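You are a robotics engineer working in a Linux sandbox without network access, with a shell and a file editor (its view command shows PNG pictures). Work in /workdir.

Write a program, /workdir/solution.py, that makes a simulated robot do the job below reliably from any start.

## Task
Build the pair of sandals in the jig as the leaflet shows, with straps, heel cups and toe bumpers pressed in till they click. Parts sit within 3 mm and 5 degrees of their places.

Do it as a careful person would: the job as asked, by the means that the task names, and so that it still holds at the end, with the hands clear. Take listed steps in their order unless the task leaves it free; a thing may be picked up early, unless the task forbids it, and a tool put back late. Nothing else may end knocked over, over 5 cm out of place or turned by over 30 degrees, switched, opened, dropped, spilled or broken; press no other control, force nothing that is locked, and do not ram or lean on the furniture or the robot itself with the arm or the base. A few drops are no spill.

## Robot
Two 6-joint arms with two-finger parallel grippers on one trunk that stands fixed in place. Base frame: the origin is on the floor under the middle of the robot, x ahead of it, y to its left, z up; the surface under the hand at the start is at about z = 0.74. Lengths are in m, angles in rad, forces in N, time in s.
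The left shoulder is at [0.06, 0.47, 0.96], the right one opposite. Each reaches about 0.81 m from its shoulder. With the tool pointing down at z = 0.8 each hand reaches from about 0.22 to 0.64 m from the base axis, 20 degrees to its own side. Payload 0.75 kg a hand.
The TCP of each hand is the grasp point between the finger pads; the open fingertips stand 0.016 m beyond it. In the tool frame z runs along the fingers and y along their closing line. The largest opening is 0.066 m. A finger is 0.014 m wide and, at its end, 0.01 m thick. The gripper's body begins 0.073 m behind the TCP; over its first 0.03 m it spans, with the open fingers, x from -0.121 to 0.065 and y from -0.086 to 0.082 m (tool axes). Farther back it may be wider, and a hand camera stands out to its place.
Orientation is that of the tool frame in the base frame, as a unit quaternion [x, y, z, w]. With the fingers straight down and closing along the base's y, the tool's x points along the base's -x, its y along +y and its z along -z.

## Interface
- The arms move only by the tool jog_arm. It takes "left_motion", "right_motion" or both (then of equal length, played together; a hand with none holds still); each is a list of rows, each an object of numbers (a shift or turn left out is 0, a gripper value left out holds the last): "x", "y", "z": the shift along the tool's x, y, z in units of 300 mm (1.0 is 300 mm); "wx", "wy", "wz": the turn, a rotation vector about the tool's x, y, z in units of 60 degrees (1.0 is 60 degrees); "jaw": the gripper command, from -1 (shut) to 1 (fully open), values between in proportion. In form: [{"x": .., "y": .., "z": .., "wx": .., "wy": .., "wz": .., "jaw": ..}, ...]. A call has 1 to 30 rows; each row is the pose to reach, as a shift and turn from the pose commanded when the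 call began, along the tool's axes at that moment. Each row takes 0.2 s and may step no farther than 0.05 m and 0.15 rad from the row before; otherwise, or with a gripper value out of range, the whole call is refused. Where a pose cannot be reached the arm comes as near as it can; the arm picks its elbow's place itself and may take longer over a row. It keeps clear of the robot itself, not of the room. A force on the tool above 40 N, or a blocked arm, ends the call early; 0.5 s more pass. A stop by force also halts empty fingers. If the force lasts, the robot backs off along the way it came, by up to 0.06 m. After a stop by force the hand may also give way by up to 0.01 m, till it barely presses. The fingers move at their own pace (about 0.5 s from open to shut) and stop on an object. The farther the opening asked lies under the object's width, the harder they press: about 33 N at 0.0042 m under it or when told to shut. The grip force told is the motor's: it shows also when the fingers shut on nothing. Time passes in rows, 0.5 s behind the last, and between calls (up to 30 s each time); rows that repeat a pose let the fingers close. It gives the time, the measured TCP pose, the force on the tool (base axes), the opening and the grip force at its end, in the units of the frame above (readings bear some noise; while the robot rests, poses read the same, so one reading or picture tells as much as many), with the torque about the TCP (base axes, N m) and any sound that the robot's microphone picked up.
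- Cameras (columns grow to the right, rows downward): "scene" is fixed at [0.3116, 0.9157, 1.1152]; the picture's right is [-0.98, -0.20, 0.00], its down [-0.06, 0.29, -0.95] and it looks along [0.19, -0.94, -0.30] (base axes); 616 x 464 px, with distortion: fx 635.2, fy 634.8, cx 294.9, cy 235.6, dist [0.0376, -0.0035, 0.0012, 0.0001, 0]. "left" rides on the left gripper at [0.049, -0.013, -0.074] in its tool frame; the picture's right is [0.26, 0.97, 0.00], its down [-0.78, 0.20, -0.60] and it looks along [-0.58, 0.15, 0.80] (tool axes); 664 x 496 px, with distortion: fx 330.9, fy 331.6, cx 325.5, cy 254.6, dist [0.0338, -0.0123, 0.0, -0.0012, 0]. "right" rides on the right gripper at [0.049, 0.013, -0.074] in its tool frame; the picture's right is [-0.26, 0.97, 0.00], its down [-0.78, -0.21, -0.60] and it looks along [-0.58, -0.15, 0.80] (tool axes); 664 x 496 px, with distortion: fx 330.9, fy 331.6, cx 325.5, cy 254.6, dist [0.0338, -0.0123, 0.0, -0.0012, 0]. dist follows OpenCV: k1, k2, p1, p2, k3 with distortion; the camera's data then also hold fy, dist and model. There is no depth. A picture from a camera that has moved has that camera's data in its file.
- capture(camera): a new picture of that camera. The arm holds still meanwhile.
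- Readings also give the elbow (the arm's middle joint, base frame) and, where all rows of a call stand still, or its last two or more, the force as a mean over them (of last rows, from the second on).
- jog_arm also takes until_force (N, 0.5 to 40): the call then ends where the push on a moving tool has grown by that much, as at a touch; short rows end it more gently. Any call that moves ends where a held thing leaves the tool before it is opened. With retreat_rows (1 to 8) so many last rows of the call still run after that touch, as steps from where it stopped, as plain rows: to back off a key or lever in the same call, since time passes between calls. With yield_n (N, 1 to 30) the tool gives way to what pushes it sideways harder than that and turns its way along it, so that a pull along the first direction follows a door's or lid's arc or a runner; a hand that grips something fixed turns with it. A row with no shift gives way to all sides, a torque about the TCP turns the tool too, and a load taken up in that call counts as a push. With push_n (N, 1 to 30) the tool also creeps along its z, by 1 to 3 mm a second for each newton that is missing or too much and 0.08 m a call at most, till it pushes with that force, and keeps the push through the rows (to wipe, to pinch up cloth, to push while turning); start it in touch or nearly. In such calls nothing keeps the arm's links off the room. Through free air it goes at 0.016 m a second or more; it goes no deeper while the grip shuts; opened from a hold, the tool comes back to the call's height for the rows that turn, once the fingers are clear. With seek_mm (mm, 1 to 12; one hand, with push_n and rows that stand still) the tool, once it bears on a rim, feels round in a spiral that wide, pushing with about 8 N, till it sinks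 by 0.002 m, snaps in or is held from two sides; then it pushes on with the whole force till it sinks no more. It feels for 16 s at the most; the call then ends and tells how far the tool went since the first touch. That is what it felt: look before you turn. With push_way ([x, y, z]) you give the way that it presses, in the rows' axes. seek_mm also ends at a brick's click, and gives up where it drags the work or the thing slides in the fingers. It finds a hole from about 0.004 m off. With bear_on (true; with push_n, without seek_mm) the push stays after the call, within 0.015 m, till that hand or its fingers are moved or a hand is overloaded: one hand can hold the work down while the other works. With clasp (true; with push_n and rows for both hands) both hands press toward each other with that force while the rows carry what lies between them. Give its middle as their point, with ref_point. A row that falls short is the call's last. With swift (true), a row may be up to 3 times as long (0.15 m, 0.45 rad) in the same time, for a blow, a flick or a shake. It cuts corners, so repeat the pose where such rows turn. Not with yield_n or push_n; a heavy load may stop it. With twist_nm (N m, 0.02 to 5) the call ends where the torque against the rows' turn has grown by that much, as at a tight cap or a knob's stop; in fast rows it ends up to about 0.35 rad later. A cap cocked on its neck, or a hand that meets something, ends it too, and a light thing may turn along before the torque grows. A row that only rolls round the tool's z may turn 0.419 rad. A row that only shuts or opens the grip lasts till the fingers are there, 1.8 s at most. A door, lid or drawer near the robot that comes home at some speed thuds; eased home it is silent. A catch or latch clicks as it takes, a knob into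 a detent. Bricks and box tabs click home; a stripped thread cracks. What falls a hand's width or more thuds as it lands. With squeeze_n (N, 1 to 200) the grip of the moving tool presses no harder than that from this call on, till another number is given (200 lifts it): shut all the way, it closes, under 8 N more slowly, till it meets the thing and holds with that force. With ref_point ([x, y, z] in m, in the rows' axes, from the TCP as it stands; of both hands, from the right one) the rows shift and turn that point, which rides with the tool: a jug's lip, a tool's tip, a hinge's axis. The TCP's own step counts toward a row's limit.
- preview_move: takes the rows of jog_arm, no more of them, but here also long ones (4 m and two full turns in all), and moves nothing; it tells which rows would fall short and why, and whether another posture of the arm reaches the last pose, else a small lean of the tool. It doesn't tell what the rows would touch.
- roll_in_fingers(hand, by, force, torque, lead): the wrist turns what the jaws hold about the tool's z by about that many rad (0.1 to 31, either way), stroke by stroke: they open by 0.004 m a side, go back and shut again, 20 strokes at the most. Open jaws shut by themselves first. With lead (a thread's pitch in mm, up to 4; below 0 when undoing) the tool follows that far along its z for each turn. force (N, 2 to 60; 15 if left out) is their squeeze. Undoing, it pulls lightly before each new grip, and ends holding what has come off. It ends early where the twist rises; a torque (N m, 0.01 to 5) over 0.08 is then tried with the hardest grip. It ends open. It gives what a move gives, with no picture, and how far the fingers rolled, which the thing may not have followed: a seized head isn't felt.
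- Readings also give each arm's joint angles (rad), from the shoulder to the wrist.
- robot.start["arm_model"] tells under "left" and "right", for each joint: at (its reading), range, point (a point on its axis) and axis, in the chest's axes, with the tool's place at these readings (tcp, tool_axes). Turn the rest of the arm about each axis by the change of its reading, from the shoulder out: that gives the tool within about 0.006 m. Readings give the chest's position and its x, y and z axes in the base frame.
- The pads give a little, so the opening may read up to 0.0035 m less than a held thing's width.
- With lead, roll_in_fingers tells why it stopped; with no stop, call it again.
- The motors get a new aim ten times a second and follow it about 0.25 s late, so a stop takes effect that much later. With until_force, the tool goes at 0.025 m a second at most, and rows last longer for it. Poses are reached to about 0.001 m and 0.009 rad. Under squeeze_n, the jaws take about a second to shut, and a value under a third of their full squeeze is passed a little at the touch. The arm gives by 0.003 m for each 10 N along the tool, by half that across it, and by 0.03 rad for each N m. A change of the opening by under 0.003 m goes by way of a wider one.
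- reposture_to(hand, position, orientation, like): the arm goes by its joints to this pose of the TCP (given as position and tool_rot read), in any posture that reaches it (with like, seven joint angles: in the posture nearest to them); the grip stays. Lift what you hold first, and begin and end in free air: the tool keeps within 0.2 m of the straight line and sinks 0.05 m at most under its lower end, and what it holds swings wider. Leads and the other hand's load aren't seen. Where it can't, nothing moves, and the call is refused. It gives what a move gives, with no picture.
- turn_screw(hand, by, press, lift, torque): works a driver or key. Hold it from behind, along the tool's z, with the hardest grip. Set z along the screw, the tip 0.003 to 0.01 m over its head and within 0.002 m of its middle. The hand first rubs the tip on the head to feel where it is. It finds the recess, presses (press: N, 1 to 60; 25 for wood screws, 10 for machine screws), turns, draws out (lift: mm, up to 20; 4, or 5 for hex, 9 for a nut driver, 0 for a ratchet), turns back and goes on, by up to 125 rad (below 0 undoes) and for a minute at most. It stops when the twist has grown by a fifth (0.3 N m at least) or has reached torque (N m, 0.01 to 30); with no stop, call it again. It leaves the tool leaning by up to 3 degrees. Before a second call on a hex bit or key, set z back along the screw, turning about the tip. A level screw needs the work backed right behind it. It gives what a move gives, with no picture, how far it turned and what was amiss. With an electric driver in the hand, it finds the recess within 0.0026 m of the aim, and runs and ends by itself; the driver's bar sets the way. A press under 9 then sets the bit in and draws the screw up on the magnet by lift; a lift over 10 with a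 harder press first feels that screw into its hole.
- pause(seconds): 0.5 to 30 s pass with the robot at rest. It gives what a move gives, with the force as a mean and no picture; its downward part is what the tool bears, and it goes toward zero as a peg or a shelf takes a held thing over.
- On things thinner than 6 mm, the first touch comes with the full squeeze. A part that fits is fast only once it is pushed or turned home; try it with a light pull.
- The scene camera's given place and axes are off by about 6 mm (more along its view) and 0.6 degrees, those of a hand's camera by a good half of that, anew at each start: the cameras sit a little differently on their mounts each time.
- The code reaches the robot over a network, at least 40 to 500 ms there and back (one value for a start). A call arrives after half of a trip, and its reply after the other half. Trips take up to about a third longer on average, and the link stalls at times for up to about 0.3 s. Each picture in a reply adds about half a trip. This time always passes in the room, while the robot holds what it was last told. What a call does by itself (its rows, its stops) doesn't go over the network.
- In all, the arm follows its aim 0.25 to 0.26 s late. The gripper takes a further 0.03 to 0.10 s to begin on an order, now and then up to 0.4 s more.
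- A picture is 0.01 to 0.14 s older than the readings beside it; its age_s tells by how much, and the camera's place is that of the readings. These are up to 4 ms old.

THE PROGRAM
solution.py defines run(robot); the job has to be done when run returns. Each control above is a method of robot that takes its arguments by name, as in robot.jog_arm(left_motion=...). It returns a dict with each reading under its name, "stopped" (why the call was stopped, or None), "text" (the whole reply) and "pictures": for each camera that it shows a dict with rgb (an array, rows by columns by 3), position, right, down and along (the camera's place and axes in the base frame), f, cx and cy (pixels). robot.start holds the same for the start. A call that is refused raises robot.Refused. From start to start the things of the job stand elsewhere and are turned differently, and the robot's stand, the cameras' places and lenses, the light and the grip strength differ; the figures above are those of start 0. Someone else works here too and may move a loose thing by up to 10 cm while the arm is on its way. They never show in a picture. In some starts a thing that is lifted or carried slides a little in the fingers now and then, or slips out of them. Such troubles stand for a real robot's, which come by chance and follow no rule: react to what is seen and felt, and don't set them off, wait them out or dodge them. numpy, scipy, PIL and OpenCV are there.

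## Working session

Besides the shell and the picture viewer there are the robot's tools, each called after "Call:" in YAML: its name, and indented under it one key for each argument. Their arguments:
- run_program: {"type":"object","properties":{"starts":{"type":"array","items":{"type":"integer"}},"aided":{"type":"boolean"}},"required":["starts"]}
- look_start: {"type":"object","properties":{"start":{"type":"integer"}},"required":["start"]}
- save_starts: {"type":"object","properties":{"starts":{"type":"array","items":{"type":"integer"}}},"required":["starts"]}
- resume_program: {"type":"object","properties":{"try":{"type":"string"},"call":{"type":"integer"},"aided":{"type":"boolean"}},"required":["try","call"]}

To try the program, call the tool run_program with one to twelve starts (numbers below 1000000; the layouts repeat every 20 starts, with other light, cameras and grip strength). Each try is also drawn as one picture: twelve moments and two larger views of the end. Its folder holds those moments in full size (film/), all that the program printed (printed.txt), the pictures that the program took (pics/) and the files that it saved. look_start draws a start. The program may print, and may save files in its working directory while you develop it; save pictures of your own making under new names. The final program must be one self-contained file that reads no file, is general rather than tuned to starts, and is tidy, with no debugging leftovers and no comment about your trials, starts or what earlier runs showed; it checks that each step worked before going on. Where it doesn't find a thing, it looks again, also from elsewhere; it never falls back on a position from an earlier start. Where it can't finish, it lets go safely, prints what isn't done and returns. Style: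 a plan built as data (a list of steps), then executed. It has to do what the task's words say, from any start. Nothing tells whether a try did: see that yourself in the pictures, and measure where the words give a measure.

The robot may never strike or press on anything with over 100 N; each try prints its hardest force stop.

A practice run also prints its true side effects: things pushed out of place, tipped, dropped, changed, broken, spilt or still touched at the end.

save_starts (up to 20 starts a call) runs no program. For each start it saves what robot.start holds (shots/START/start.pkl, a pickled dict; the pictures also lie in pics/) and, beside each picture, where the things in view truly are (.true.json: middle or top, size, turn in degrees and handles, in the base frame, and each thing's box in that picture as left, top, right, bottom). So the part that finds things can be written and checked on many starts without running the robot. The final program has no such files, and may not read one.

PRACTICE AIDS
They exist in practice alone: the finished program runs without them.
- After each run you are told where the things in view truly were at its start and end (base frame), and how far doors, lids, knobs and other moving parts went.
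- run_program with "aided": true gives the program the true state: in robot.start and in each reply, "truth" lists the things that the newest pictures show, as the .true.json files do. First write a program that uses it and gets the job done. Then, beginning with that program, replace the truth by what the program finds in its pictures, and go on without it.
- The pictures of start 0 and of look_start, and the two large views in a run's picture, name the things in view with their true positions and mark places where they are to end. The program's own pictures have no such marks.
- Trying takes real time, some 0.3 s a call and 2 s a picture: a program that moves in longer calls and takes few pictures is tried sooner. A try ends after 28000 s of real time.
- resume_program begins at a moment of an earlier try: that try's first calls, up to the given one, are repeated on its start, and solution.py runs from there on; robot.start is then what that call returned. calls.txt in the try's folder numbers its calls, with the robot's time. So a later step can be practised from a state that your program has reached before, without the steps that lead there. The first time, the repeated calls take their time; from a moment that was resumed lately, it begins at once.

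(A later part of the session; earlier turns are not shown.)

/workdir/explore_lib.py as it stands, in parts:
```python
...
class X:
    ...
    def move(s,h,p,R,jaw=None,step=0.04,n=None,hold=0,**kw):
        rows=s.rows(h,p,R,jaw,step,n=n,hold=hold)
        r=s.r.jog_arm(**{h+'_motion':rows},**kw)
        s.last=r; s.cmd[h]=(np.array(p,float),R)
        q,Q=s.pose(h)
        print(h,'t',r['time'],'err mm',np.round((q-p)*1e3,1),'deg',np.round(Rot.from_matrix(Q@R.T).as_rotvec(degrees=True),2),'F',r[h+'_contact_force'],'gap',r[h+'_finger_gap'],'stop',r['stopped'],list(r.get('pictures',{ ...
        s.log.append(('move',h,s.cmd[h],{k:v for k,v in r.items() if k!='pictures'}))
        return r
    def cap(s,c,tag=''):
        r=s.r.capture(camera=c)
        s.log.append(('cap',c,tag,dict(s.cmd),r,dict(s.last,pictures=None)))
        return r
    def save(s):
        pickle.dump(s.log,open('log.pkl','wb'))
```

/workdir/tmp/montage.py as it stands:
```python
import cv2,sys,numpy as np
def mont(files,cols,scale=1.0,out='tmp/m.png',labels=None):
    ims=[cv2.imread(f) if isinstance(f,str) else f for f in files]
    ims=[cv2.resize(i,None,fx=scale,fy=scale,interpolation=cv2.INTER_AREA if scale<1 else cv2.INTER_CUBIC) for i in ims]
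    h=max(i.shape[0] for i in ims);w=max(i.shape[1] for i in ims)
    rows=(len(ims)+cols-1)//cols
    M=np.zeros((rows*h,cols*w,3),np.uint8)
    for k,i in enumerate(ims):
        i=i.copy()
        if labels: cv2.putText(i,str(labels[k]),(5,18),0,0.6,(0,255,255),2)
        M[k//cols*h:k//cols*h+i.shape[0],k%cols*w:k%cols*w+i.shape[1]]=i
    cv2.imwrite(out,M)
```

View /workdir/tmp/m1.png

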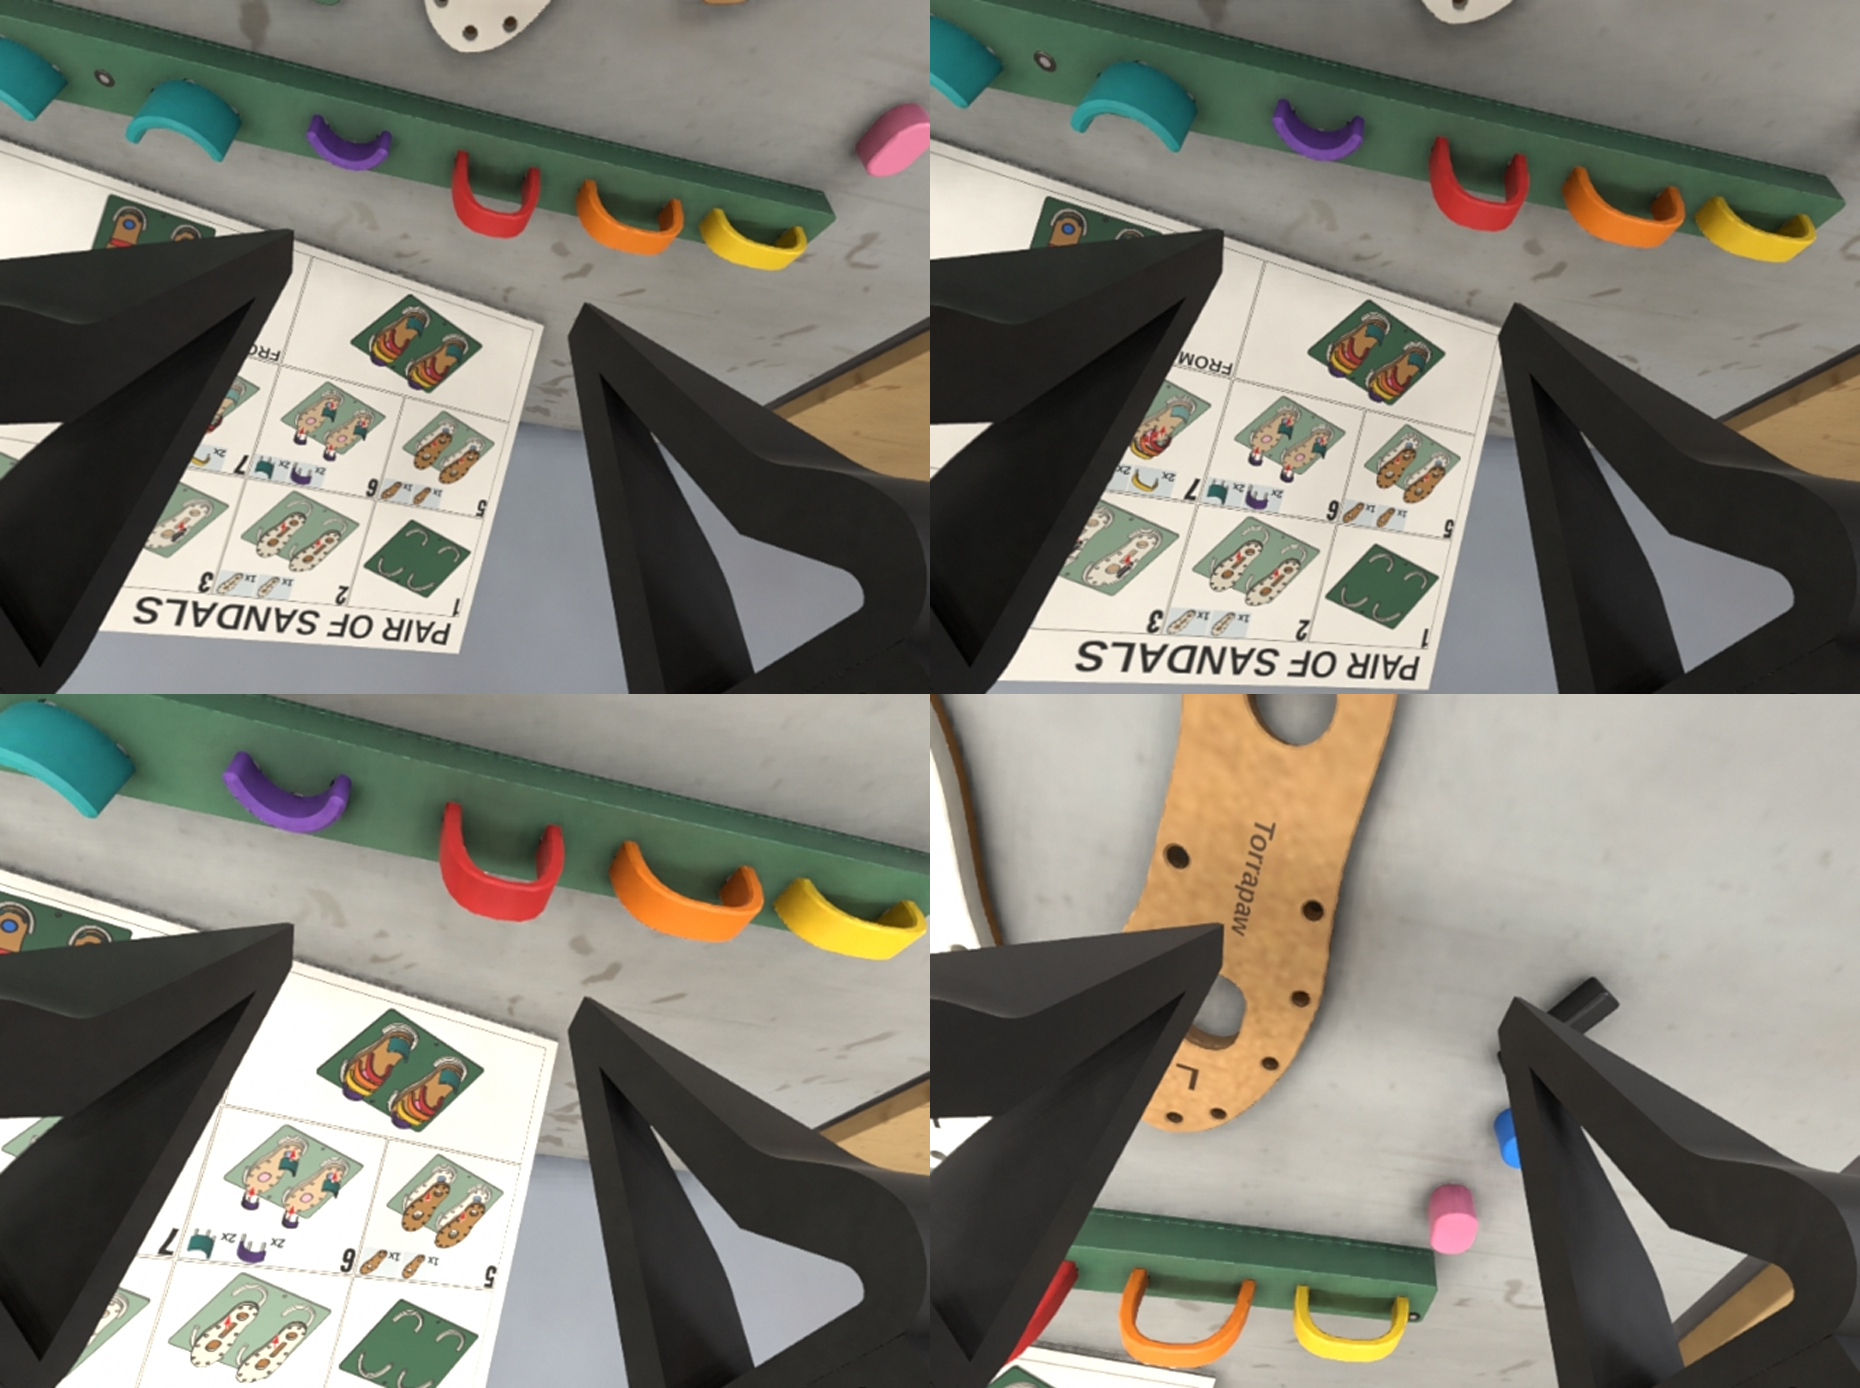

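```bash
cd /workdir; cat > kin.py <<'E'
import numpy as np
from scipy.spatial.transform import Rotation as Rot
DOWN=np.array([[-1.,0,0],[0,1,0],[0,0,-1]])
def rz(a): c,s=np.cos(a),np.sin(a); return np.array([[c,-s,0],[s,c,0],[0,0,1.]])
def ry(a): c,s=np.cos(a),np.sin(a); return np.array([[c,0,s],[0,1.,0],[-s,0,c]])
def rx(a): c,s=np.cos(a),np.sin(a); return np.array([[1.,0,0],[0,c,-s],[0,s,c]])
def Rz(a): return rz(np.radians(a))
def Ry(a): return ry(np.radians(a))
def Rx(a): return rx(np.radians(a))
SG={'left':-1,'right':1}
LT=0.1997
def shoulder(h): return np.array([0.06,-0.47*SG[h],0.96])
def fk(h,q):
    s=SG[h]
    R=rz(s*q[0])@ry(q[1]); p=shoulder(h)+R@[0.06,0,0.3]
    R=R@ry(q[2]); p=p+R@[0,0,0.3]
    R=R@rz(s*q[3])@ry(q[4]); p=p+R@[0,0,LT]
    return p,R@rz(s*q[5])
def ik(h,p,R):
    s=SG[h]; w=np.array(p)-R[:,2]*LT-shoulder(h)
    a=np.arctan2(w[1],w[0]); r=np.hypot(w[0],w[1]); d=np.linalg.norm(w)
    l1=np.hypot(.06,.3); l2=.3; o=np.arctan2(.06,.3)
    c=(d*d-l1*l1-l2*l2)/(2*l1*l2)
    if abs(c)>1: return None
    e=np.arccos(c)
    q2=np.arctan2(r,w[2])-np.arctan2(l2*np.sin(e),l1+l2*np.cos(e))-o
    q3=e+o
    M=(rz(a)@ry(q2+q3)).T@R
    q5=np.arccos(np.clip(M[2,2],-1,1)); q4=np.arctan2(M[1,2],M[0,2]); q6=np.arctan2(M[2,1],-M[2,0])
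    return np.array([s*a,q2,q3,s*q4,q5,s*q6])
def q6(r,h): return np.delete(np.array(r[h+'_joint angles']),2)
E
python3 - <<'E'
import pickle,sys
sys.path.insert(0,'/workdir')
from kin import *
np.set_printoptions(precision=4,suppress=True,linewidth=150)
L=pickle.load(open('/workdir/runs/002_start0/log.pkl','rb'))
for l in L:
    if l[0]=='move':
        h=l[1];r=l[3]
        p,R=fk(h,q6(r,h))
        Q=Rot.from_quat(r[h+'_tool_rot']).as_matrix()
        print(h,np.round((p-r[h+'_position'])*1e3,1),np.round(Rot.from_matrix(R@Q.T).as_rotvec(degrees=True),2),np.round(ik(h,p,R)-q6(r,h),5).max(),q6(r,h))
import sys;sys.path.insert(0,'tmp')
from montage import *
mont([f'runs/002_start0/pics/{i:03d}_left.png' for i in (19,21,26,28)],2,1.0,'tmp/m1.png')
E
```

```text
right [-0.3  1.4  0.8] [ 0.19 -0.1   0.12] 0.0 [ 0.534 -0.049  1.834  0.009  1.361  0.534]
left [ 0.3  0.4 -0.1] [-0.05  0.12 -0.16] 0.0 [ 0.716  0.686  0.956 -0.295  1.182  0.782]
left [ 1.1 -1.3  0.3] [ 0.06  0.04 -0.17] 0.0 [ 0.716  1.009  0.356 -0.276  1.45   0.705]
left [-0.9  0.  -0.5] [ 0.07  0.03 -0.13] 0.0 [ 0.716  1.051  0.272 -0.276  1.491  0.698]
left [-0.1 -0.1 -0.6] [0.18 0.12 0.01] 0.0 [ 0.487  0.747  0.988 -0.222  1.047  0.569]
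left [ 1.4  0.4 -1. ] [-0.1   0.04  0.06] 0.0 [ 0.628  1.086  0.297 -0.241  1.403  0.627]
left [ 1.4 -1.  -0.7] [ 0.05 -0.11  0.05] 0.0 [0.471 0.213 1.789 0.007 1.141 0.463]
left [ 1.3  1.  -0.8] [-0.02  0.13  0.08] -0.0 [0.44  0.435 1.806 0.012 0.901 0.426]
left [ 0.9 -1.1 -0.1] [-0.11  0.05 -0.1 ] -0.0 [0.438 0.527 1.806 0.012 0.799 0.426]
left [ 0.7  0.5 -0.9] [ 0.02  0.16 -0.03] -0.0 [0.19  0.309 2.056 0.019 0.785 0.178]
left [-0.4 -0.  -0.1] [-0.16 -0.02 -0.01] 0.0 [0.714 0.555 1.59  0.009 0.995 0.707]
left [-0.8 -0.2 -1. ] [ 0.03  0.16 -0.17] 0.0 [0.714 0.464 1.492 0.003 1.208 0.71 ]
left [ 0.7  0.5 -0.8] [ 0.08 -0.09  0.06] -0.0 [0.541 1.201 0.246 0.007 1.705 0.543]
left [-0.1 -0.7 -1.5] [ 0.03 -0.07 -0.14] 0.0 [0.429 0.923 0.836 0.009 1.408 0.431]
left [1.1 0.8 0.6] [-0.   -0.08 -0.09] -0.0 [0.29  0.794 1.08  0.012 1.292 0.293]
left [-0.2 -0.9 -1.4] [-0.06  0.08 -0.02] -0.0 [0.07  0.709 1.239 0.016 1.222 0.068]
```

View /workdir/tmp/m1.png

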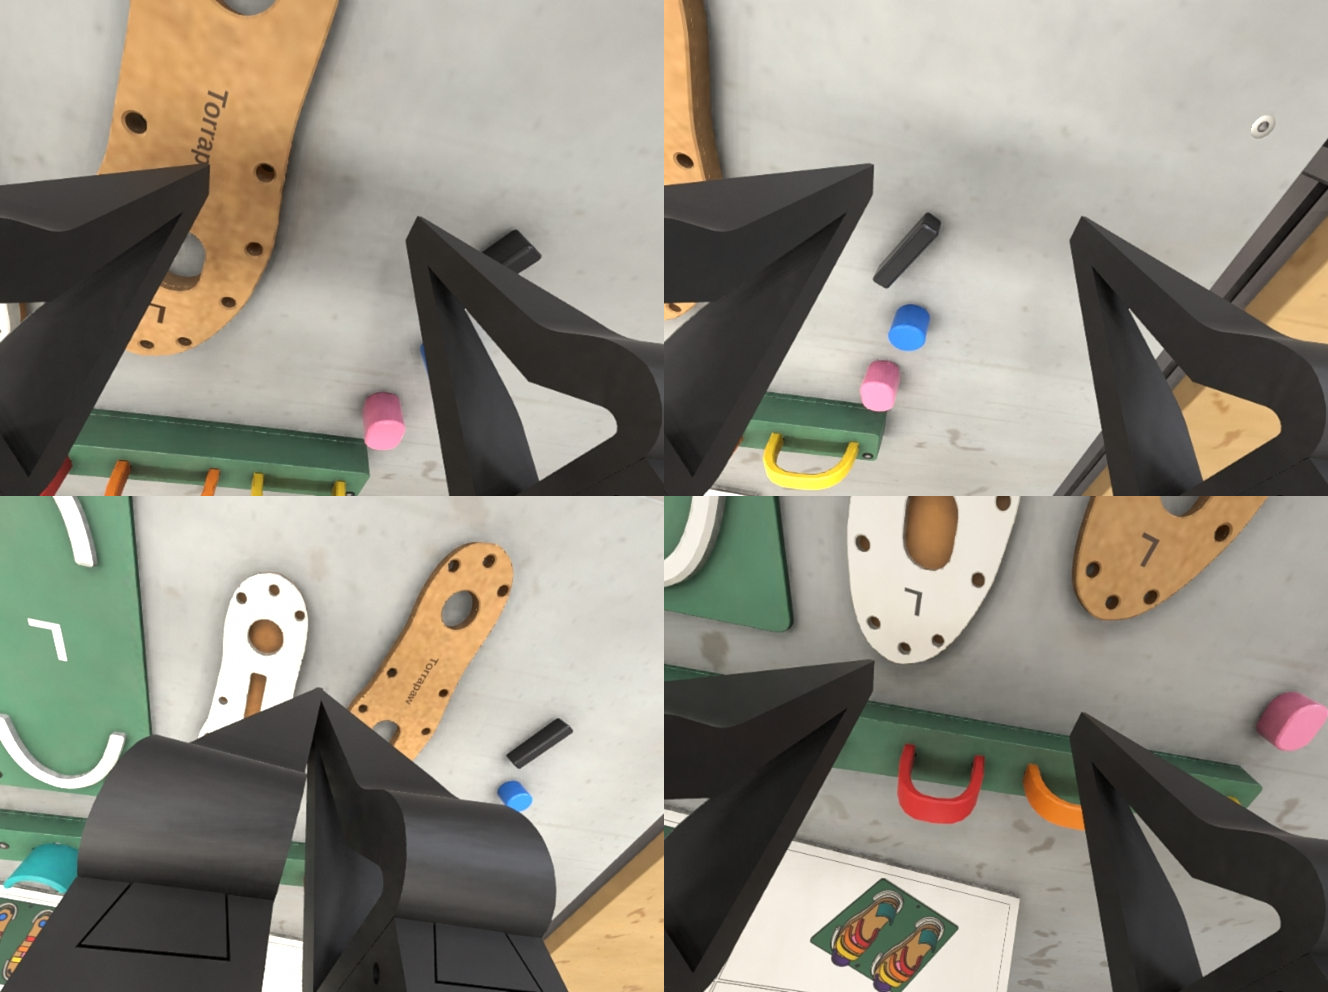

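```bash
cd /workdir; cat >> explore_lib.py <<'E'
    def rep(s,h,p,R):
        r=s.r.reposture_to(hand=h,position=[float(v) for v in p],orientation=[float(v) for v in Rot.from_matrix(R).as_quat()])
        s.last=r; s.cmd[h]=(np.array(p,float),R)
        s.log.append(('move',h,s.cmd[h],{k:v for k,v in r.items() if k!='pictures'}))
        return r
    def go(s,h,p,R,**kw):
        q=ik(h,p,R)
        if q is None or q[2]<0.4:
            print('unreachable',h,p); return None
        return s.move(h,p,R,**kw)
E
cat kin.py > solution.py; grep -v "^def R[xyz]" explore_lib.py >> solution.py; cat >> solution.py <<'E'
def run(robot):
    x=X(robot)
    r=x.rep('right',[0.35,-0.3,1.0],DOWN); print(r['text'])
    x.rep('left',[0.42,0.1,0.95],DOWN)
    p0=np.array([0.47,0.01,0.85]);R0=Ry(-25)@DOWN
    x.go('left',p0,R0)
    q0=ik('left',p0,R0)
    for a in [0.004*k for k in list(range(0,9))+list(range(8,-9,-1))+list(range(-8,9))+list(range(8,-1,-1))]:
        q=q0+a*np.array([1,1,-1,2,2,2])
        x.move('left',*fk('left',q))
    for k in range(4):
        r=robot.pause(seconds=1+k); x.log.append(('move','left',x.cmd['left'],{k:v for k,v in r.items() if k!='pictures'}))
    x.log.append(('mark',))
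    for h,s in (('left',1),('right',-1)):
        yo=0.14 if s>0 else -0.233
        yf=0.25 if s>0 else -0.358
        yj=0.01 if s>0 else -0.11
        for y in (yj,yo,yf):
            for (xx,z,tilt,yaw,dy) in ((0.46,0.90,0,0,0),(0.50,0.86,15,0,0.0),(0.42,0.83,0,0,0),(0.40,0.83,-20,0,0),(0.56,0.84,35,0,0),(0.46,0.84,10,-50*s,0),(0.47,0.86,0,50*s,0.03*s)):
                if x.go(h,[xx,y+dy,z],Rz(yaw)@Ry(-tilt)@DOWN,hold=2): x.cap(h)
        if s>0:
            for p,R in (([0.60,0.05,0.90],Rz(-35)@Ry(-50)@DOWN),([0.62,0.0,0.86],Rz(-35)@Ry(-55)@DOWN),([0.64,0.08,0.85],Rz(-30)@Ry(-45)@DOWN),([0.64,0.16,0.86],Rz(0)@Ry(-35)@DOWN),([0.64,0.24,0.85],Ry(-25)@DOWN),([0.64,0.32,0.85],Ry(-20)@DOWN),([0.60,0.20,0.84],Ry(-5)@DOWN)):
                if x.go(h,p,R,hold=2): x.cap(h)
            x.go(h,[0.5,0.15,0.95],Ry(-20)@DOWN)
            x.go(h,[0.35,0.3,1.0],DOWN)
        else:
            x.go(h,[0.5,-0.2,0.95],Ry(-20)@DOWN)
            for p,R in (([0.62,-0.0,0.86],Rz(35)@Ry(-55)@DOWN),([0.64,-0.09,0.86],Rz(35)@Ry(-45)@DOWN),([0.64,-0.176,0.85],Rz(0)@Ry(-35)@DOWN),([0.64,-0.26,0.86],Rz(0)@Ry(-25)@DOWN),([0.64,-0.34,0.85],Ry(-20)@DOWN),([0.62,-0.40,0.85],Ry(-5)@DOWN),([0.6,-0.1,0.95],Rz(20)@Ry(-50)@DOWN),([0.66,-0.03,0.97],Rz(20)@Ry(-70)@DOWN)):
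                if x.go(h,p,R,hold=2): x.cap(h)
    x.save()
E
```

```text
(no output)
```

Call:
run_program:
  starts: [0]
  aided: true

```text
start 0: the program ran to its end; ended at 226 s after 170 calls; force stops 0; side effects: none; picture: runs/003_start0/film.png
truly, at the start (base frame, m): left outsole middle [0.487, 0.14, 0.746], turned -4.0 degrees; left footbed middle [0.445, 0.25, 0.746], turned -10.0 degrees; heel cushion middle [0.517, 0.38, 0.75], turned 15.0 degrees; ball cushion middle [0.579, 0.366, 0.75], turned 7.0 degrees; shank middle [0.464, 0.372, 0.747], turned -29.0 degrees; right outsole middle [0.482, -0.233, 0.746], turned -4.0 degrees; right footbed middle [0.48, -0.358, 0.746], turned 10.0 degrees; heel cushion middle [0.343, -0.425, 0.75], turned 29.0 degrees; ball cushion middle [0.455, -0.483, 0.75], turned 1.0 degrees; shank middle [0.467, -0.441, 0.747], turned 24.0 degrees; heel cup middle [0.64, -0.007, 0.77], turned 0.0 degrees; toe bumper middle [0.64, 0.076, 0.762], turned 0.0 degrees; instep strap middle [0.64, 0.159, 0.777], turned 0.0 degrees; middle strap middle [0.64, 0.242, 0.772], turned 0.0 degrees; toe strap middle [0.64, 0.325, 0.768], turned 0.0 degrees; heel cup middle [0.64, -0.093, 0.77], turned 0.0 degrees
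truly, at the end (base frame, m): left outsole middle [0.487, 0.14, 0.746], turned -4.0 degrees; left footbed middle [0.445, 0.25, 0.746], turned -10.0 degrees; heel cushion middle [0.517, 0.38, 0.75], turned 15.0 degrees; ball cushion middle [0.579, 0.366, 0.75], turned 7.0 degrees; shank middle [0.464, 0.372, 0.747], turned -29.0 degrees; right outsole middle [0.482, -0.233, 0.746], turned -4.0 degrees; right footbed middle [0.48, -0.358, 0.746], turned 10.0 degrees; heel cushion middle [0.343, -0.425, 0.75], turned 29.0 degrees; ball cushion middle [0.455, -0.483, 0.75], turned 1.0 degrees; shank middle [0.467, -0.441, 0.747], turned 24.0 degrees; heel cup middle [0.64, -0.007, 0.77], turned 0.0 degrees; toe bumper middle [0.64, 0.076, 0.762], turned 0.0 degrees; instep strap middle [0.64, 0.16, 0.777], turned 0.0 degrees; middle strap middle [0.64, 0.242, 0.772], turned 0.0 degrees; toe strap middle [0.64, 0.325, 0.768], turned 0.0 degrees; heel cup middle [0.64, -0.093, 0.77], turned 0.0 degrees
1.04  0.71] F [-5.4, -3.9, -0.2] gap 0.066 stop None []
right t 165.3 err mm [ -3.2  -0.7 -15.3] deg [-1.03  1.49 -0.34] F [4.7, 3.4, -0.7] gap 0.066 stop None []
right t 167.3 err mm [ 0.1 -2.3 -3.7] deg [-0.23  0.64 -0.03] F [0.6, 0.2, 0.9] gap 0.066 stop None []
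right t 169.6 err mm [ -4.8  -3.4 -15. ] deg [-1.15  1.72 -0.34] F [1.9, 1.8, -1.5] gap 0.066 stop None []
right t 171.8 err mm [-4.3 -0.1 -7.2] deg [-0.83  0.87 -0.09] F [-3.9, -1.7, 1.0] gap 0.066 stop None []
right t 175.0 err mm [-0.6 -3.3 -6. ] deg [-0.51  0.67 -0.28] F [1.1, 0.0, 1.7] gap 0.066 stop None []
right t 178.2 err mm [ -8.8  -3.2 -17.8] deg [-1.1   2.16 -0.13] F [-0.3, 1.1, -3.0] gap 0.066 stop None []
right t 182.8 err mm [-5.6 -2.4 -6.8] deg [-0.6   1.16  0.2 ] F [-3.8, -3.1, 0.6] gap 0.066 stop None []
right t 185.9 err mm [ -2.5   1.3 -12.8] deg [-0.57  1.49 -0.23] F [4.4, 2.1, -0.7] gap 0.066 stop None []
right t 188.1 err mm [-2.5 -2.2 -2.9] deg [-0.13  0.52  0.1 ] F [0.2, -0.7, 2.4] gap 0.066 stop None []
right t 190.2 err mm [ -2.   -4.3 -11.1] deg [-0.46  1.15 -0.57] F [3.9, 1.5, -1.9] gap 0.066 stop None []
right t 192.3 err mm [-5.8 -2.8 -4.2] deg [-0.36  0.98 -0.05] F [-5.0, -0.7, 0.5] gap 0.066 stop None []
right t 195.4 err mm [-2.4 -3.3 -5.4] deg [-0.62  0.67  0.05] F [0.9, 0.2, 1.6] gap 0.066 stop None []
right t 198.9 err mm [ -8.8  -1.1 -14.3] deg [-0.57  2.41 -0.34] F [-0.3, 0.3, -2.9] gap 0.066 stop None []
right t 203.3 err mm [-6.8  0.3 -7.5] deg [-0.44  1.22  0.35] F [-4.1, -0.5, 1.6] gap 0.066 stop None []
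right t 206.0 err mm [-2.9 -3.  -9.9] deg [-0.39  1.7  -0.42] F [-4.7, -2.3, 0.5] gap 0.066 stop None []
right t 208.8 err mm [ -4.6  -7.1 -16.8] deg [-1.07  1.54 -0.4 ] F [-4.9, -4.8, 2.2] gap 0.066 stop None []
right t 211.0 err mm [ -6.1  -6.4 -33. ] deg [-1.41  2.45 -0.36] F [4.3, 2.8, -1.6] gap 0.066 stop None []
right t 213.7 err mm [ -7.8  -0.4 -22.5] deg [-0.97  2.12  0.41] F [-3.0, -2.0, -0.5] gap 0.066 stop None []
right t 215.8 err mm [ -5.8   0.1 -24.2] deg [-0.56  2.27 -0.12] F [6.5, 2.9, -2.0] gap 0.066 stop None []
right t 217.9 err mm [ -4.9  -0.7 -24.9] deg [-0.66  2.17 -0.23] F [6.7, 1.0, -1.9] gap 0.066 stop None []
right t 219.9 err mm [ -4.5  -0.2 -12.5] deg [-0.33  1.56 -0.36] F [-7.4, -1.1, 0.5] gap 0.066 stop None []
right t 223.1 err mm [ -3.6  -2.8 -16.1] deg [-1.02  1.53 -0.14] F [-4.0, -3.6, 0.1] gap 0.066 stop None []
right t 225.2 err mm [ -0.6  -2.9 -17.1] deg [-1.06  1.4  -0.18] F [-4.4, -4.2, 2.3] gap 0.066 stop None []
```

```bash
cd /workdir; python3 -c "import matplotlib; print(matplotlib.__version__)"; head -22 runs/003_start0/printed.txt | tail -12; python3 - <<'E'
import pickle,sys
sys.path.insert(0,'/workdir')
from kin import *
np.set_printoptions(precision=0,suppress=True,linewidth=150)
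L=pickle.load(open('/workdir/runs/003_start0/log.pkl','rb'))
q0=None
for i,l in enumerate(L):
    if l[0]=='mark': break
    if l[0]=='move' and i>=2:
        h=l[1];r=l[3]
        qc=ik(h,*l[2]); q=q6(r,h)
        if q0 is None:q0=qc
        print(i,r['time'],(qc-q0)*1e3,(q-q0)*1e3,r[h+'_contact_force'])
E
```

```text
right_tool_rot: [0.002, 1.0, -0.006, -0.011]
right_contact_force: [3.2, 2.8, 0.6]
right_torque: [-0.02, 0.02, -0.06]
right_finger_gap: 0.066
right_finger_force: 0.1
right_joint angles: [0.534, -0.033, 0.0, 1.838, 0.002, 1.361, 0.534]
right_elbow: [0.1038, -0.4455, 1.2612]
chest position: [-0.0006, 0.0, 0.9595]
chest axes: [[1.0, 0.0, 0.0], [0.0, 1.0, 0.0], [0.0, 0.0, 1.0]]
left t 4.5 err mm [ -5.1   6.1 -11.1] deg [1.5  1.68 0.1 ] F [-3.5, 5.3, -0.3] gap 0.066 stop None []
left t 5.4 err mm [ -3.4   5.9 -10.9] deg [ 1.3   1.35 -0.06] F [-2.8, 5.0, 0.9] gap 0.066 stop None []
left t 6.3 err mm [ -0.5   7.3 -10.5] deg [1.37 0.89 0.05] F [-5.0, 6.0, 0.5] gap 0.066 stop None []
2 4.5 [0. 0. 0. 0. 0. 0.] [-2.  8. 16. 14. 12. -9.] [-3.5, 5.3, -0.3]
3 5.4 [0. 0. 0. 0. 0. 0.] [-2. 10. 13.  9.  8. -9.] [-2.8, 5.0, 0.9]
4 6.3 [ 4.  4. -4.  8.  8.  8.] [-2. 17.  7.  9. 12.  1.] [-5.0, 6.0, 0.5]
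5 7.3 [ 8.  8. -8. 16. 16. 16.] [ 0. 19.  6. 17. 15. 10.] [-3.6, 5.3, 0.5]
6 8.2 [ 12.  12. -12.  24.  24.  24.] [ 5. 22.  6. 26. 17. 15.] [-3.4, 4.9, 1.0]
7 9.1 [ 16.  16. -16.  32.  32.  32.] [10. 29. -5. 33. 34. 22.] [-2.8, 5.2, 1.2]
8 10.1 [ 20.  20. -20.  40.  40.  40.] [ 12.  36. -14.  42.  43.  31.] [-4.1, 5.8, -0.2]
9 11.0 [ 24.  24. -24.  48.  48.  48.] [ 15.  39. -14.  50.  50.  41.] [-4.3, 6.1, -0.1]
10 12.1 [ 28.  28. -28.  56.  56.  56.] [ 19.  39. -15.  61.  52.  47.] [-2.6, 4.8, 1.1]
11 13.0 [ 32.  32. -32.  64.  64.  64.] [ 24.  41. -17.  63.  57.  54.] [-3.1, 4.8, 0.2]
12 13.9 [ 32.  32. -32.  64.  64.  64.] [ 24.  41. -17.  70.  57.  54.] [-3.4, 4.9, 1.2]
13 15.1 [ 28.  28. -28.  56.  56.  56.] [ 24.  45. -21.  59.  55.  54.] [-2.2, 2.4, -0.3]
14 16.0 [ 24.  24. -24.  48.  48.  48.] [ 24.  45. -21.  56.  57.  47.] [-0.9, 1.0, -0.2]
15 17.0 [ 20.  20. -20.  40.  40.  40.] [ 24.  45. -12.  47.  34.  45.] [2.8, -4.5, -0.7]
16 17.9 [ 16.  16. -16.  32.  32.  32.] [22. 45. -5. 38. 27. 38.] [3.3, -5.1, -0.3]
17 18.9 [ 12.  12. -12.  24.  24.  24.] [19. 45. -7. 33. 33. 24.] [-1.4, 1.5, -1.3]
18 19.9 [ 8.  8. -8. 16. 16. 16.] [12. 45. -1. 26. 14. 15.] [4.8, -6.6, -1.8]
19 20.9 [ 4.  4. -4.  8.  8.  8.] [10. 43. -1. 17. 15. 12.] [1.7, -2.5, -1.3]
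20 21.9 [0. 0. 0. 0. 0. 0.] [ 8. 41.  6.  5. -2. 10.] [4.8, -7.0, -1.8]
21 22.9 [-4. -4.  4. -8. -8. -8.] [ 1. 39.  7.  3. -6. -4.] [2.4, -5.5, -1.9]
22 23.8 [ -8.  -8.   8. -16. -16. -16.] [ -2.  31.  14.  -9. -16. -14.] [5.2, -7.4, -2.0]
23 24.8 [-12. -12.  12. -24. -24. -24.] [ -2.  29.  18. -19. -16. -14.] [0.0, -2.2, -2.6]
24 25.7 [-16. -16.  16. -32. -32. -32.] [ -9.  24.  21. -26. -30. -23.] [4.1, -7.3, -1.1]
25 26.7 [-20. -20.  20. -40. -40. -40.] [-11.  20.  23. -37. -34. -32.] [4.2, -7.3, -2.0]
26 27.7 [-24. -24.  24. -48. -48. -48.] [-20.  15.  32. -39. -48. -44.] [2.7, -4.0, -1.0]
27 28.6 [-28. -28.  28. -56. -56. -56.] [-20.  13.  32. -47. -48. -55.] [0.6, -4.1, -1.8]
28 29.6 [-32. -32.  32. -64. -64. -64.] [-26.  10.  32. -54. -56. -63.] [3.4, -5.6, -1.7]
29 30.6 [-32. -32.  32. -64. -64. -64.] [-26.  10.  32. -54. -58. -63.] [3.6, -5.0, -2.8]
30 31.5 [-28. -28.  28. -56. -56. -56.] [-26.  10.  32. -51. -58. -62.] [3.9, -4.9, -1.3]
31 32.5 [-24. -24.  24. -48. -48. -48.] [-26.  10.  30. -46. -41. -56.] [-1.3, 2.5, -1.3]
32 33.5 [-20. -20.  20. -40. -40. -40.] [-26.  10.  30. -37. -37. -49.] [-0.3, 0.9, -0.9]
33 34.4 [-16. -16.  16. -32. -32. -32.] [-23.  10.  21. -30. -23. -42.] [-3.1, 4.3, 0.9]
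34 35.4 [-12. -12.  12. -24. -24. -24.] [-20.  10.  20. -26. -23. -28.] [-1.3, 1.8, 0.8]
35 36.3 [ -8.  -8.   8. -16. -16. -16.] [-16.  10.  16. -14. -13. -27.] [-3.7, 5.0, 0.3]
36 37.3 [-4. -4.  4. -8. -8. -8.] [-13.  15.   6.  -4.   1. -20.] [-3.3, 4.6, 0.4]
37 38.2 [0. 0. 0. 0. 0. 0.] [-4. 15.  6. -4.  3.  0.] [-1.0, 1.5, 1.3]
38 39.2 [ 4.  4. -4.  8.  8.  8.] [-4. 17.  6. 10. 10.  0.] [-2.9, 4.6, 0.2]
39 40.2 [ 8.  8. -8. 16. 16. 16.] [ 1. 24.  0. 17. 20. 12.] [-2.6, 4.9, 1.0]
40 41.1 [ 12.  12. -12.  24.  24.  24.] [ 5. 24.  0. 22. 20. 17.] [-0.3, 1.9, 1.4]
41 42.0 [ 16.  16. -16.  32.  32.  32.] [12. 31. -7. 28. 36. 28.] [-3.0, 4.7, 0.3]
42 43.0 [ 20.  20. -20.  40.  40.  40.] [ 14.  38. -19.  38.  48.  33.] [-3.9, 6.3, 0.1]
43 44.0 [ 24.  24. -24.  48.  48.  48.] [ 17.  38. -19.  49.  48.  38.] [-0.6, 1.0, 1.0]
44 44.9 [ 28.  28. -28.  56.  56.  56.] [ 22.  45. -21.  54.  59.  48.] [-4.0, 5.9, 0.1]
45 45.9 [ 32.  32. -32.  64.  64.  64.] [ 26.  46. -22.  61.  64.  61.] [-1.0, 2.5, 0.6]
46 46.8 [ 32.  32. -32.  64.  64.  64.] [ 26.  46. -22.  61.  64.  61.] [-0.7, 1.5, 0.9]
47 47.8 [ 28.  28. -28.  56.  56.  56.] [ 26.  46. -22.  59.  57.  61.] [-2.4, 2.1, 0.1]
48 48.8 [ 24.  24. -24.  48.  48.  48.] [ 26.  46. -29.  57.  59.  43.] [-2.6, 3.2, 0.4]
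49 49.8 [ 20.  20. -20.  40.  40.  40.] [ 26.  46. -29.  50.  54.  41.] [-0.1, 0.2, 0.1]
50 50.9 [ 16.  16. -16.  32.  32.  32.] [ 22.  46. -29.  40.  47.  31.] [0.5, -1.8, -0.3]
51 51.8 [ 12.  12. -12.  24.  24.  24.] [ 17.  46. -12.  31.  26.  28.] [3.6, -6.3, -0.5]
52 52.9 [ 8.  8. -8. 16. 16. 16.] [ 15.  46. -12.  22.  26.  15.] [2.2, -4.3, -0.8]
53 53.8 [ 4.  4. -4.  8.  8.  8.] [ 12.  45. -12.  16.  22.  12.] [2.6, -4.5, -1.6]
54 54.9 [0. 0. 0. 0. 0. 0.] [ 8. 39.  7.  5. -2.  5.] [4.8, -7.9, -2.5]
55 56.6 [0. 0. 0. 0. 0. 0.] [ 7. 39.  7.  3. -4.  5.] [4.8, -7.1, -1.6]
56 59.4 [0. 0. 0. 0. 0. 0.] [ 7. 38.  9.  3. -4.  5.] [4.8, -6.2, -2.4]
57 63.1 [0. 0. 0. 0. 0. 0.] [ 7. 36.  9.  3. -4.  5.] [3.6, -5.9, -1.2]
58 67.8 [0. 0. 0. 0. 0. 0.] [ 5. 34. 11.  5.  1.  1.] [-0.8, 1.2, -1.8]Traceback (most recent call last):
  File "<string>", line 1, in <module>
    import matplotlib; print(matplotlib.__version__)
    ^^^^^^^^^^^^^^^^^
ModuleNotFoundError: No module named 'matplotlib'
```

```bash
cd /workdir; cat > tmp/ld.py <<'E'
import pickle,sys,cv2
sys.path.insert(0,'/workdir'); sys.path.insert(0,'/workdir/tmp')
from kin import *
from montage import *
np.set_printoptions(precision=4,suppress=True,linewidth=170)
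def caps(run):
    L=pickle.load(open(f'/workdir/runs/{run}/log.pkl','rb'))
    out=[]
    for l in L:
        if l[0]=='cap':
            p=l[4]['pictures'][l[1]]; out.append(dict(p,cam=l[1],last=l[5],cmd=l[3],bgr=p['rgb'][:,:,::-1].copy()))
    return out
E
python3 - <<'E'
import sys; sys.path.insert(0,'/workdir/tmp')
from ld import *
C=caps('003_start0'); print(len(C))
mont([c['bgr'] for c in C[:28]],7,0.42,'tmp/m1.png',list(range(28)))
mont([c['bgr'] for c in C[28:]],7,0.42,'tmp/m2.png',list(range(28,len(C))))
E
grep unreach runs/003_start0/printed.txt
```

```text
54
unreachable left [0.46, 0.01, 0.9]
unreachable left [0.5, 0.01, 0.86]
unreachable left [0.4, 0.01, 0.83]
```

View /workdir/tmp/m1.png

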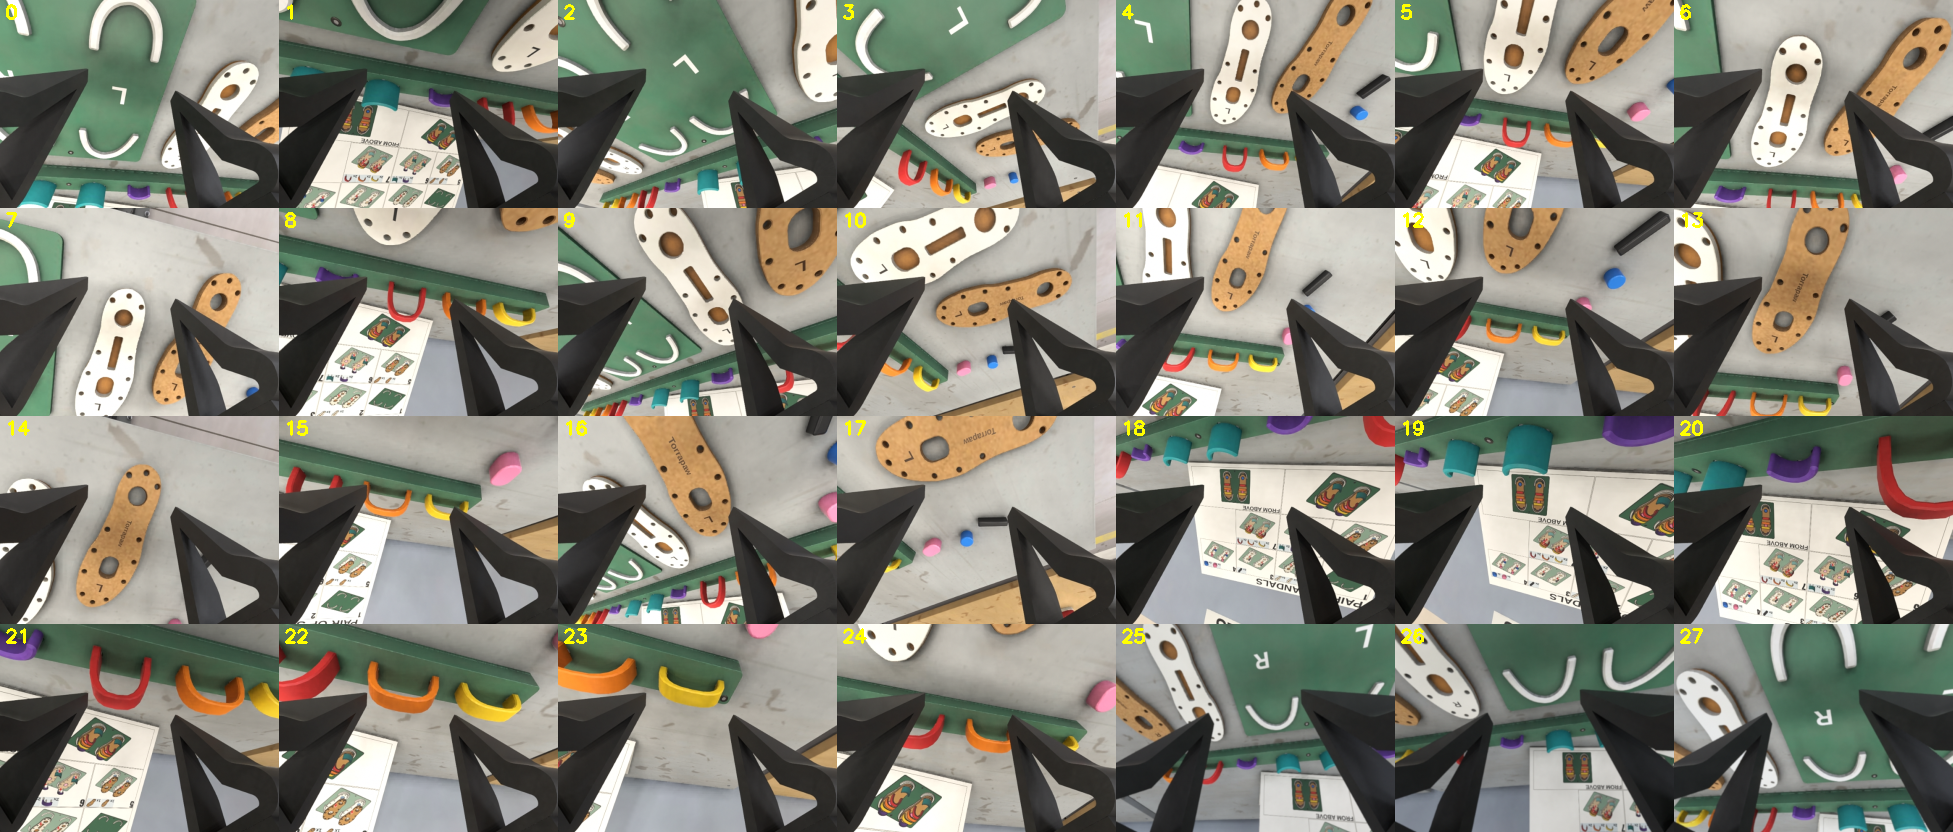

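View /workdir/tmp/m2.png

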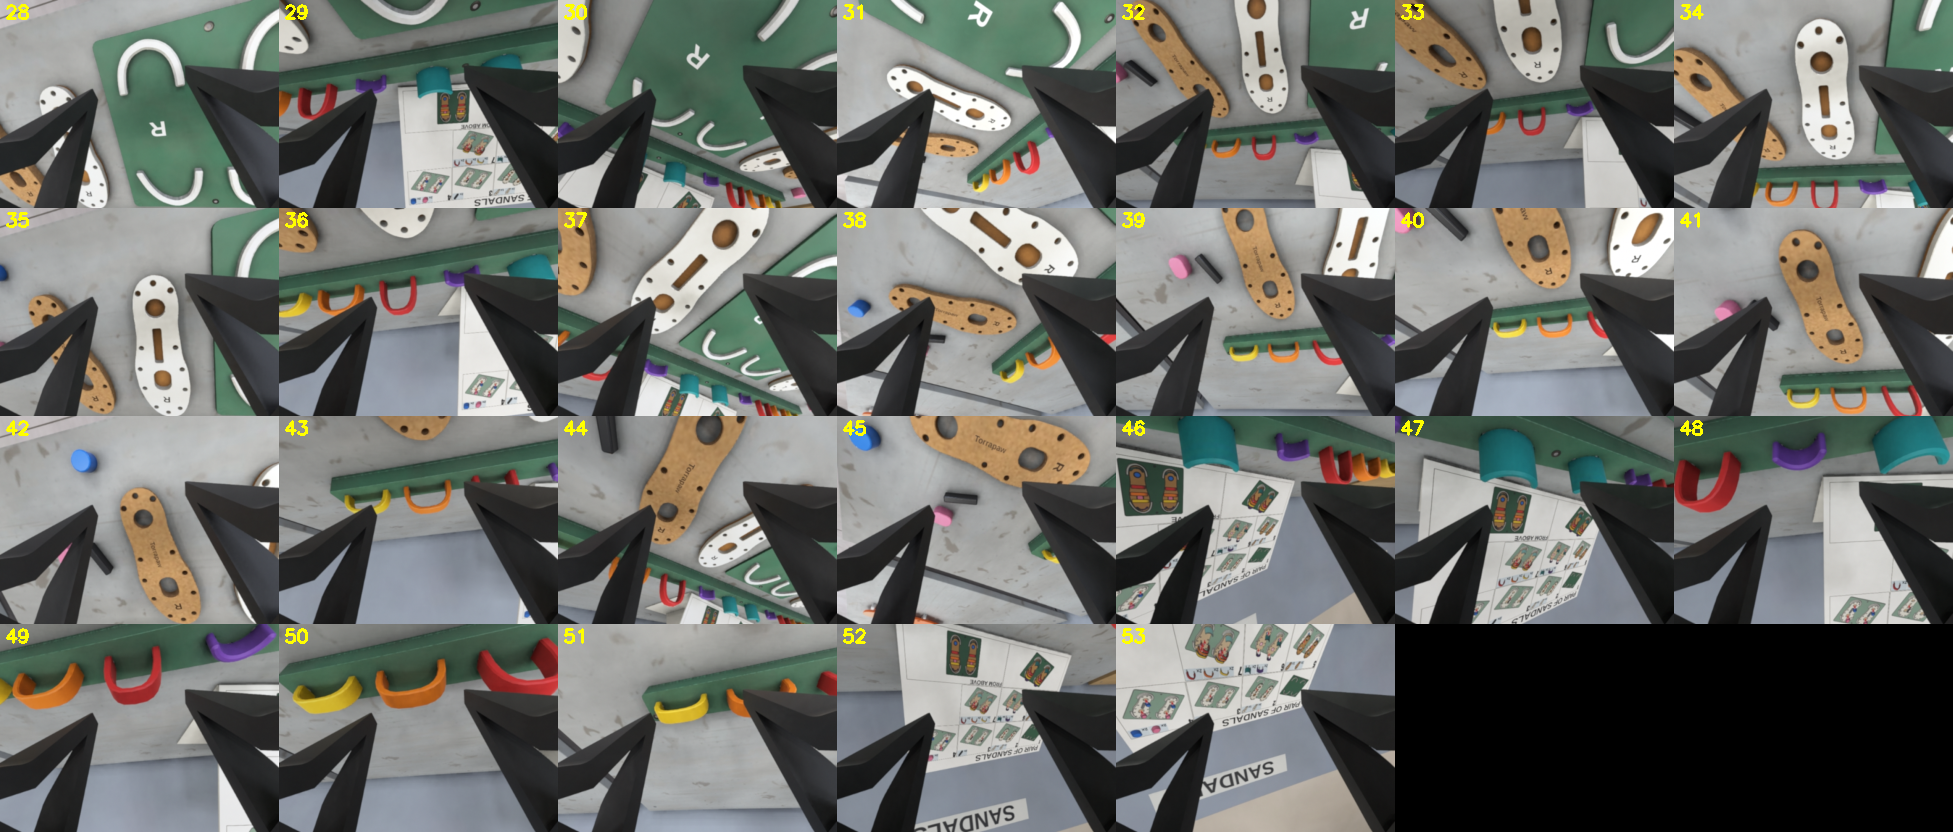

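```bash
cd /workdir; python3 - <<'E'
import sys; sys.path.insert(0,'/workdir/tmp')
from ld import *
C=caps('003_start0')
def crop(i,x0,y0,w,h,rot=True):
    a=C[i]['bgr'][y0:y0+h,x0:x0+w]
    return a[::-1,::-1].copy() if rot else a
a=cv2.imread('runs/002_start0/pics/012_left.png')[220:490,90:390][::-1,::-1].copy()
mont([a,crop(46,0,80,200,200),crop(53,0,0,520,270),crop(20,100,220,330,270)],2,2.0,'tmp/m1.png')
mont([crop(19,60,0,330,200,0),crop(20,200,20,330,200,0),crop(21,200,20,400,230,0),crop(22,200,40,400,200,0)],2,2.0,'tmp/m2.png')
E
```

```text
(no output)
```

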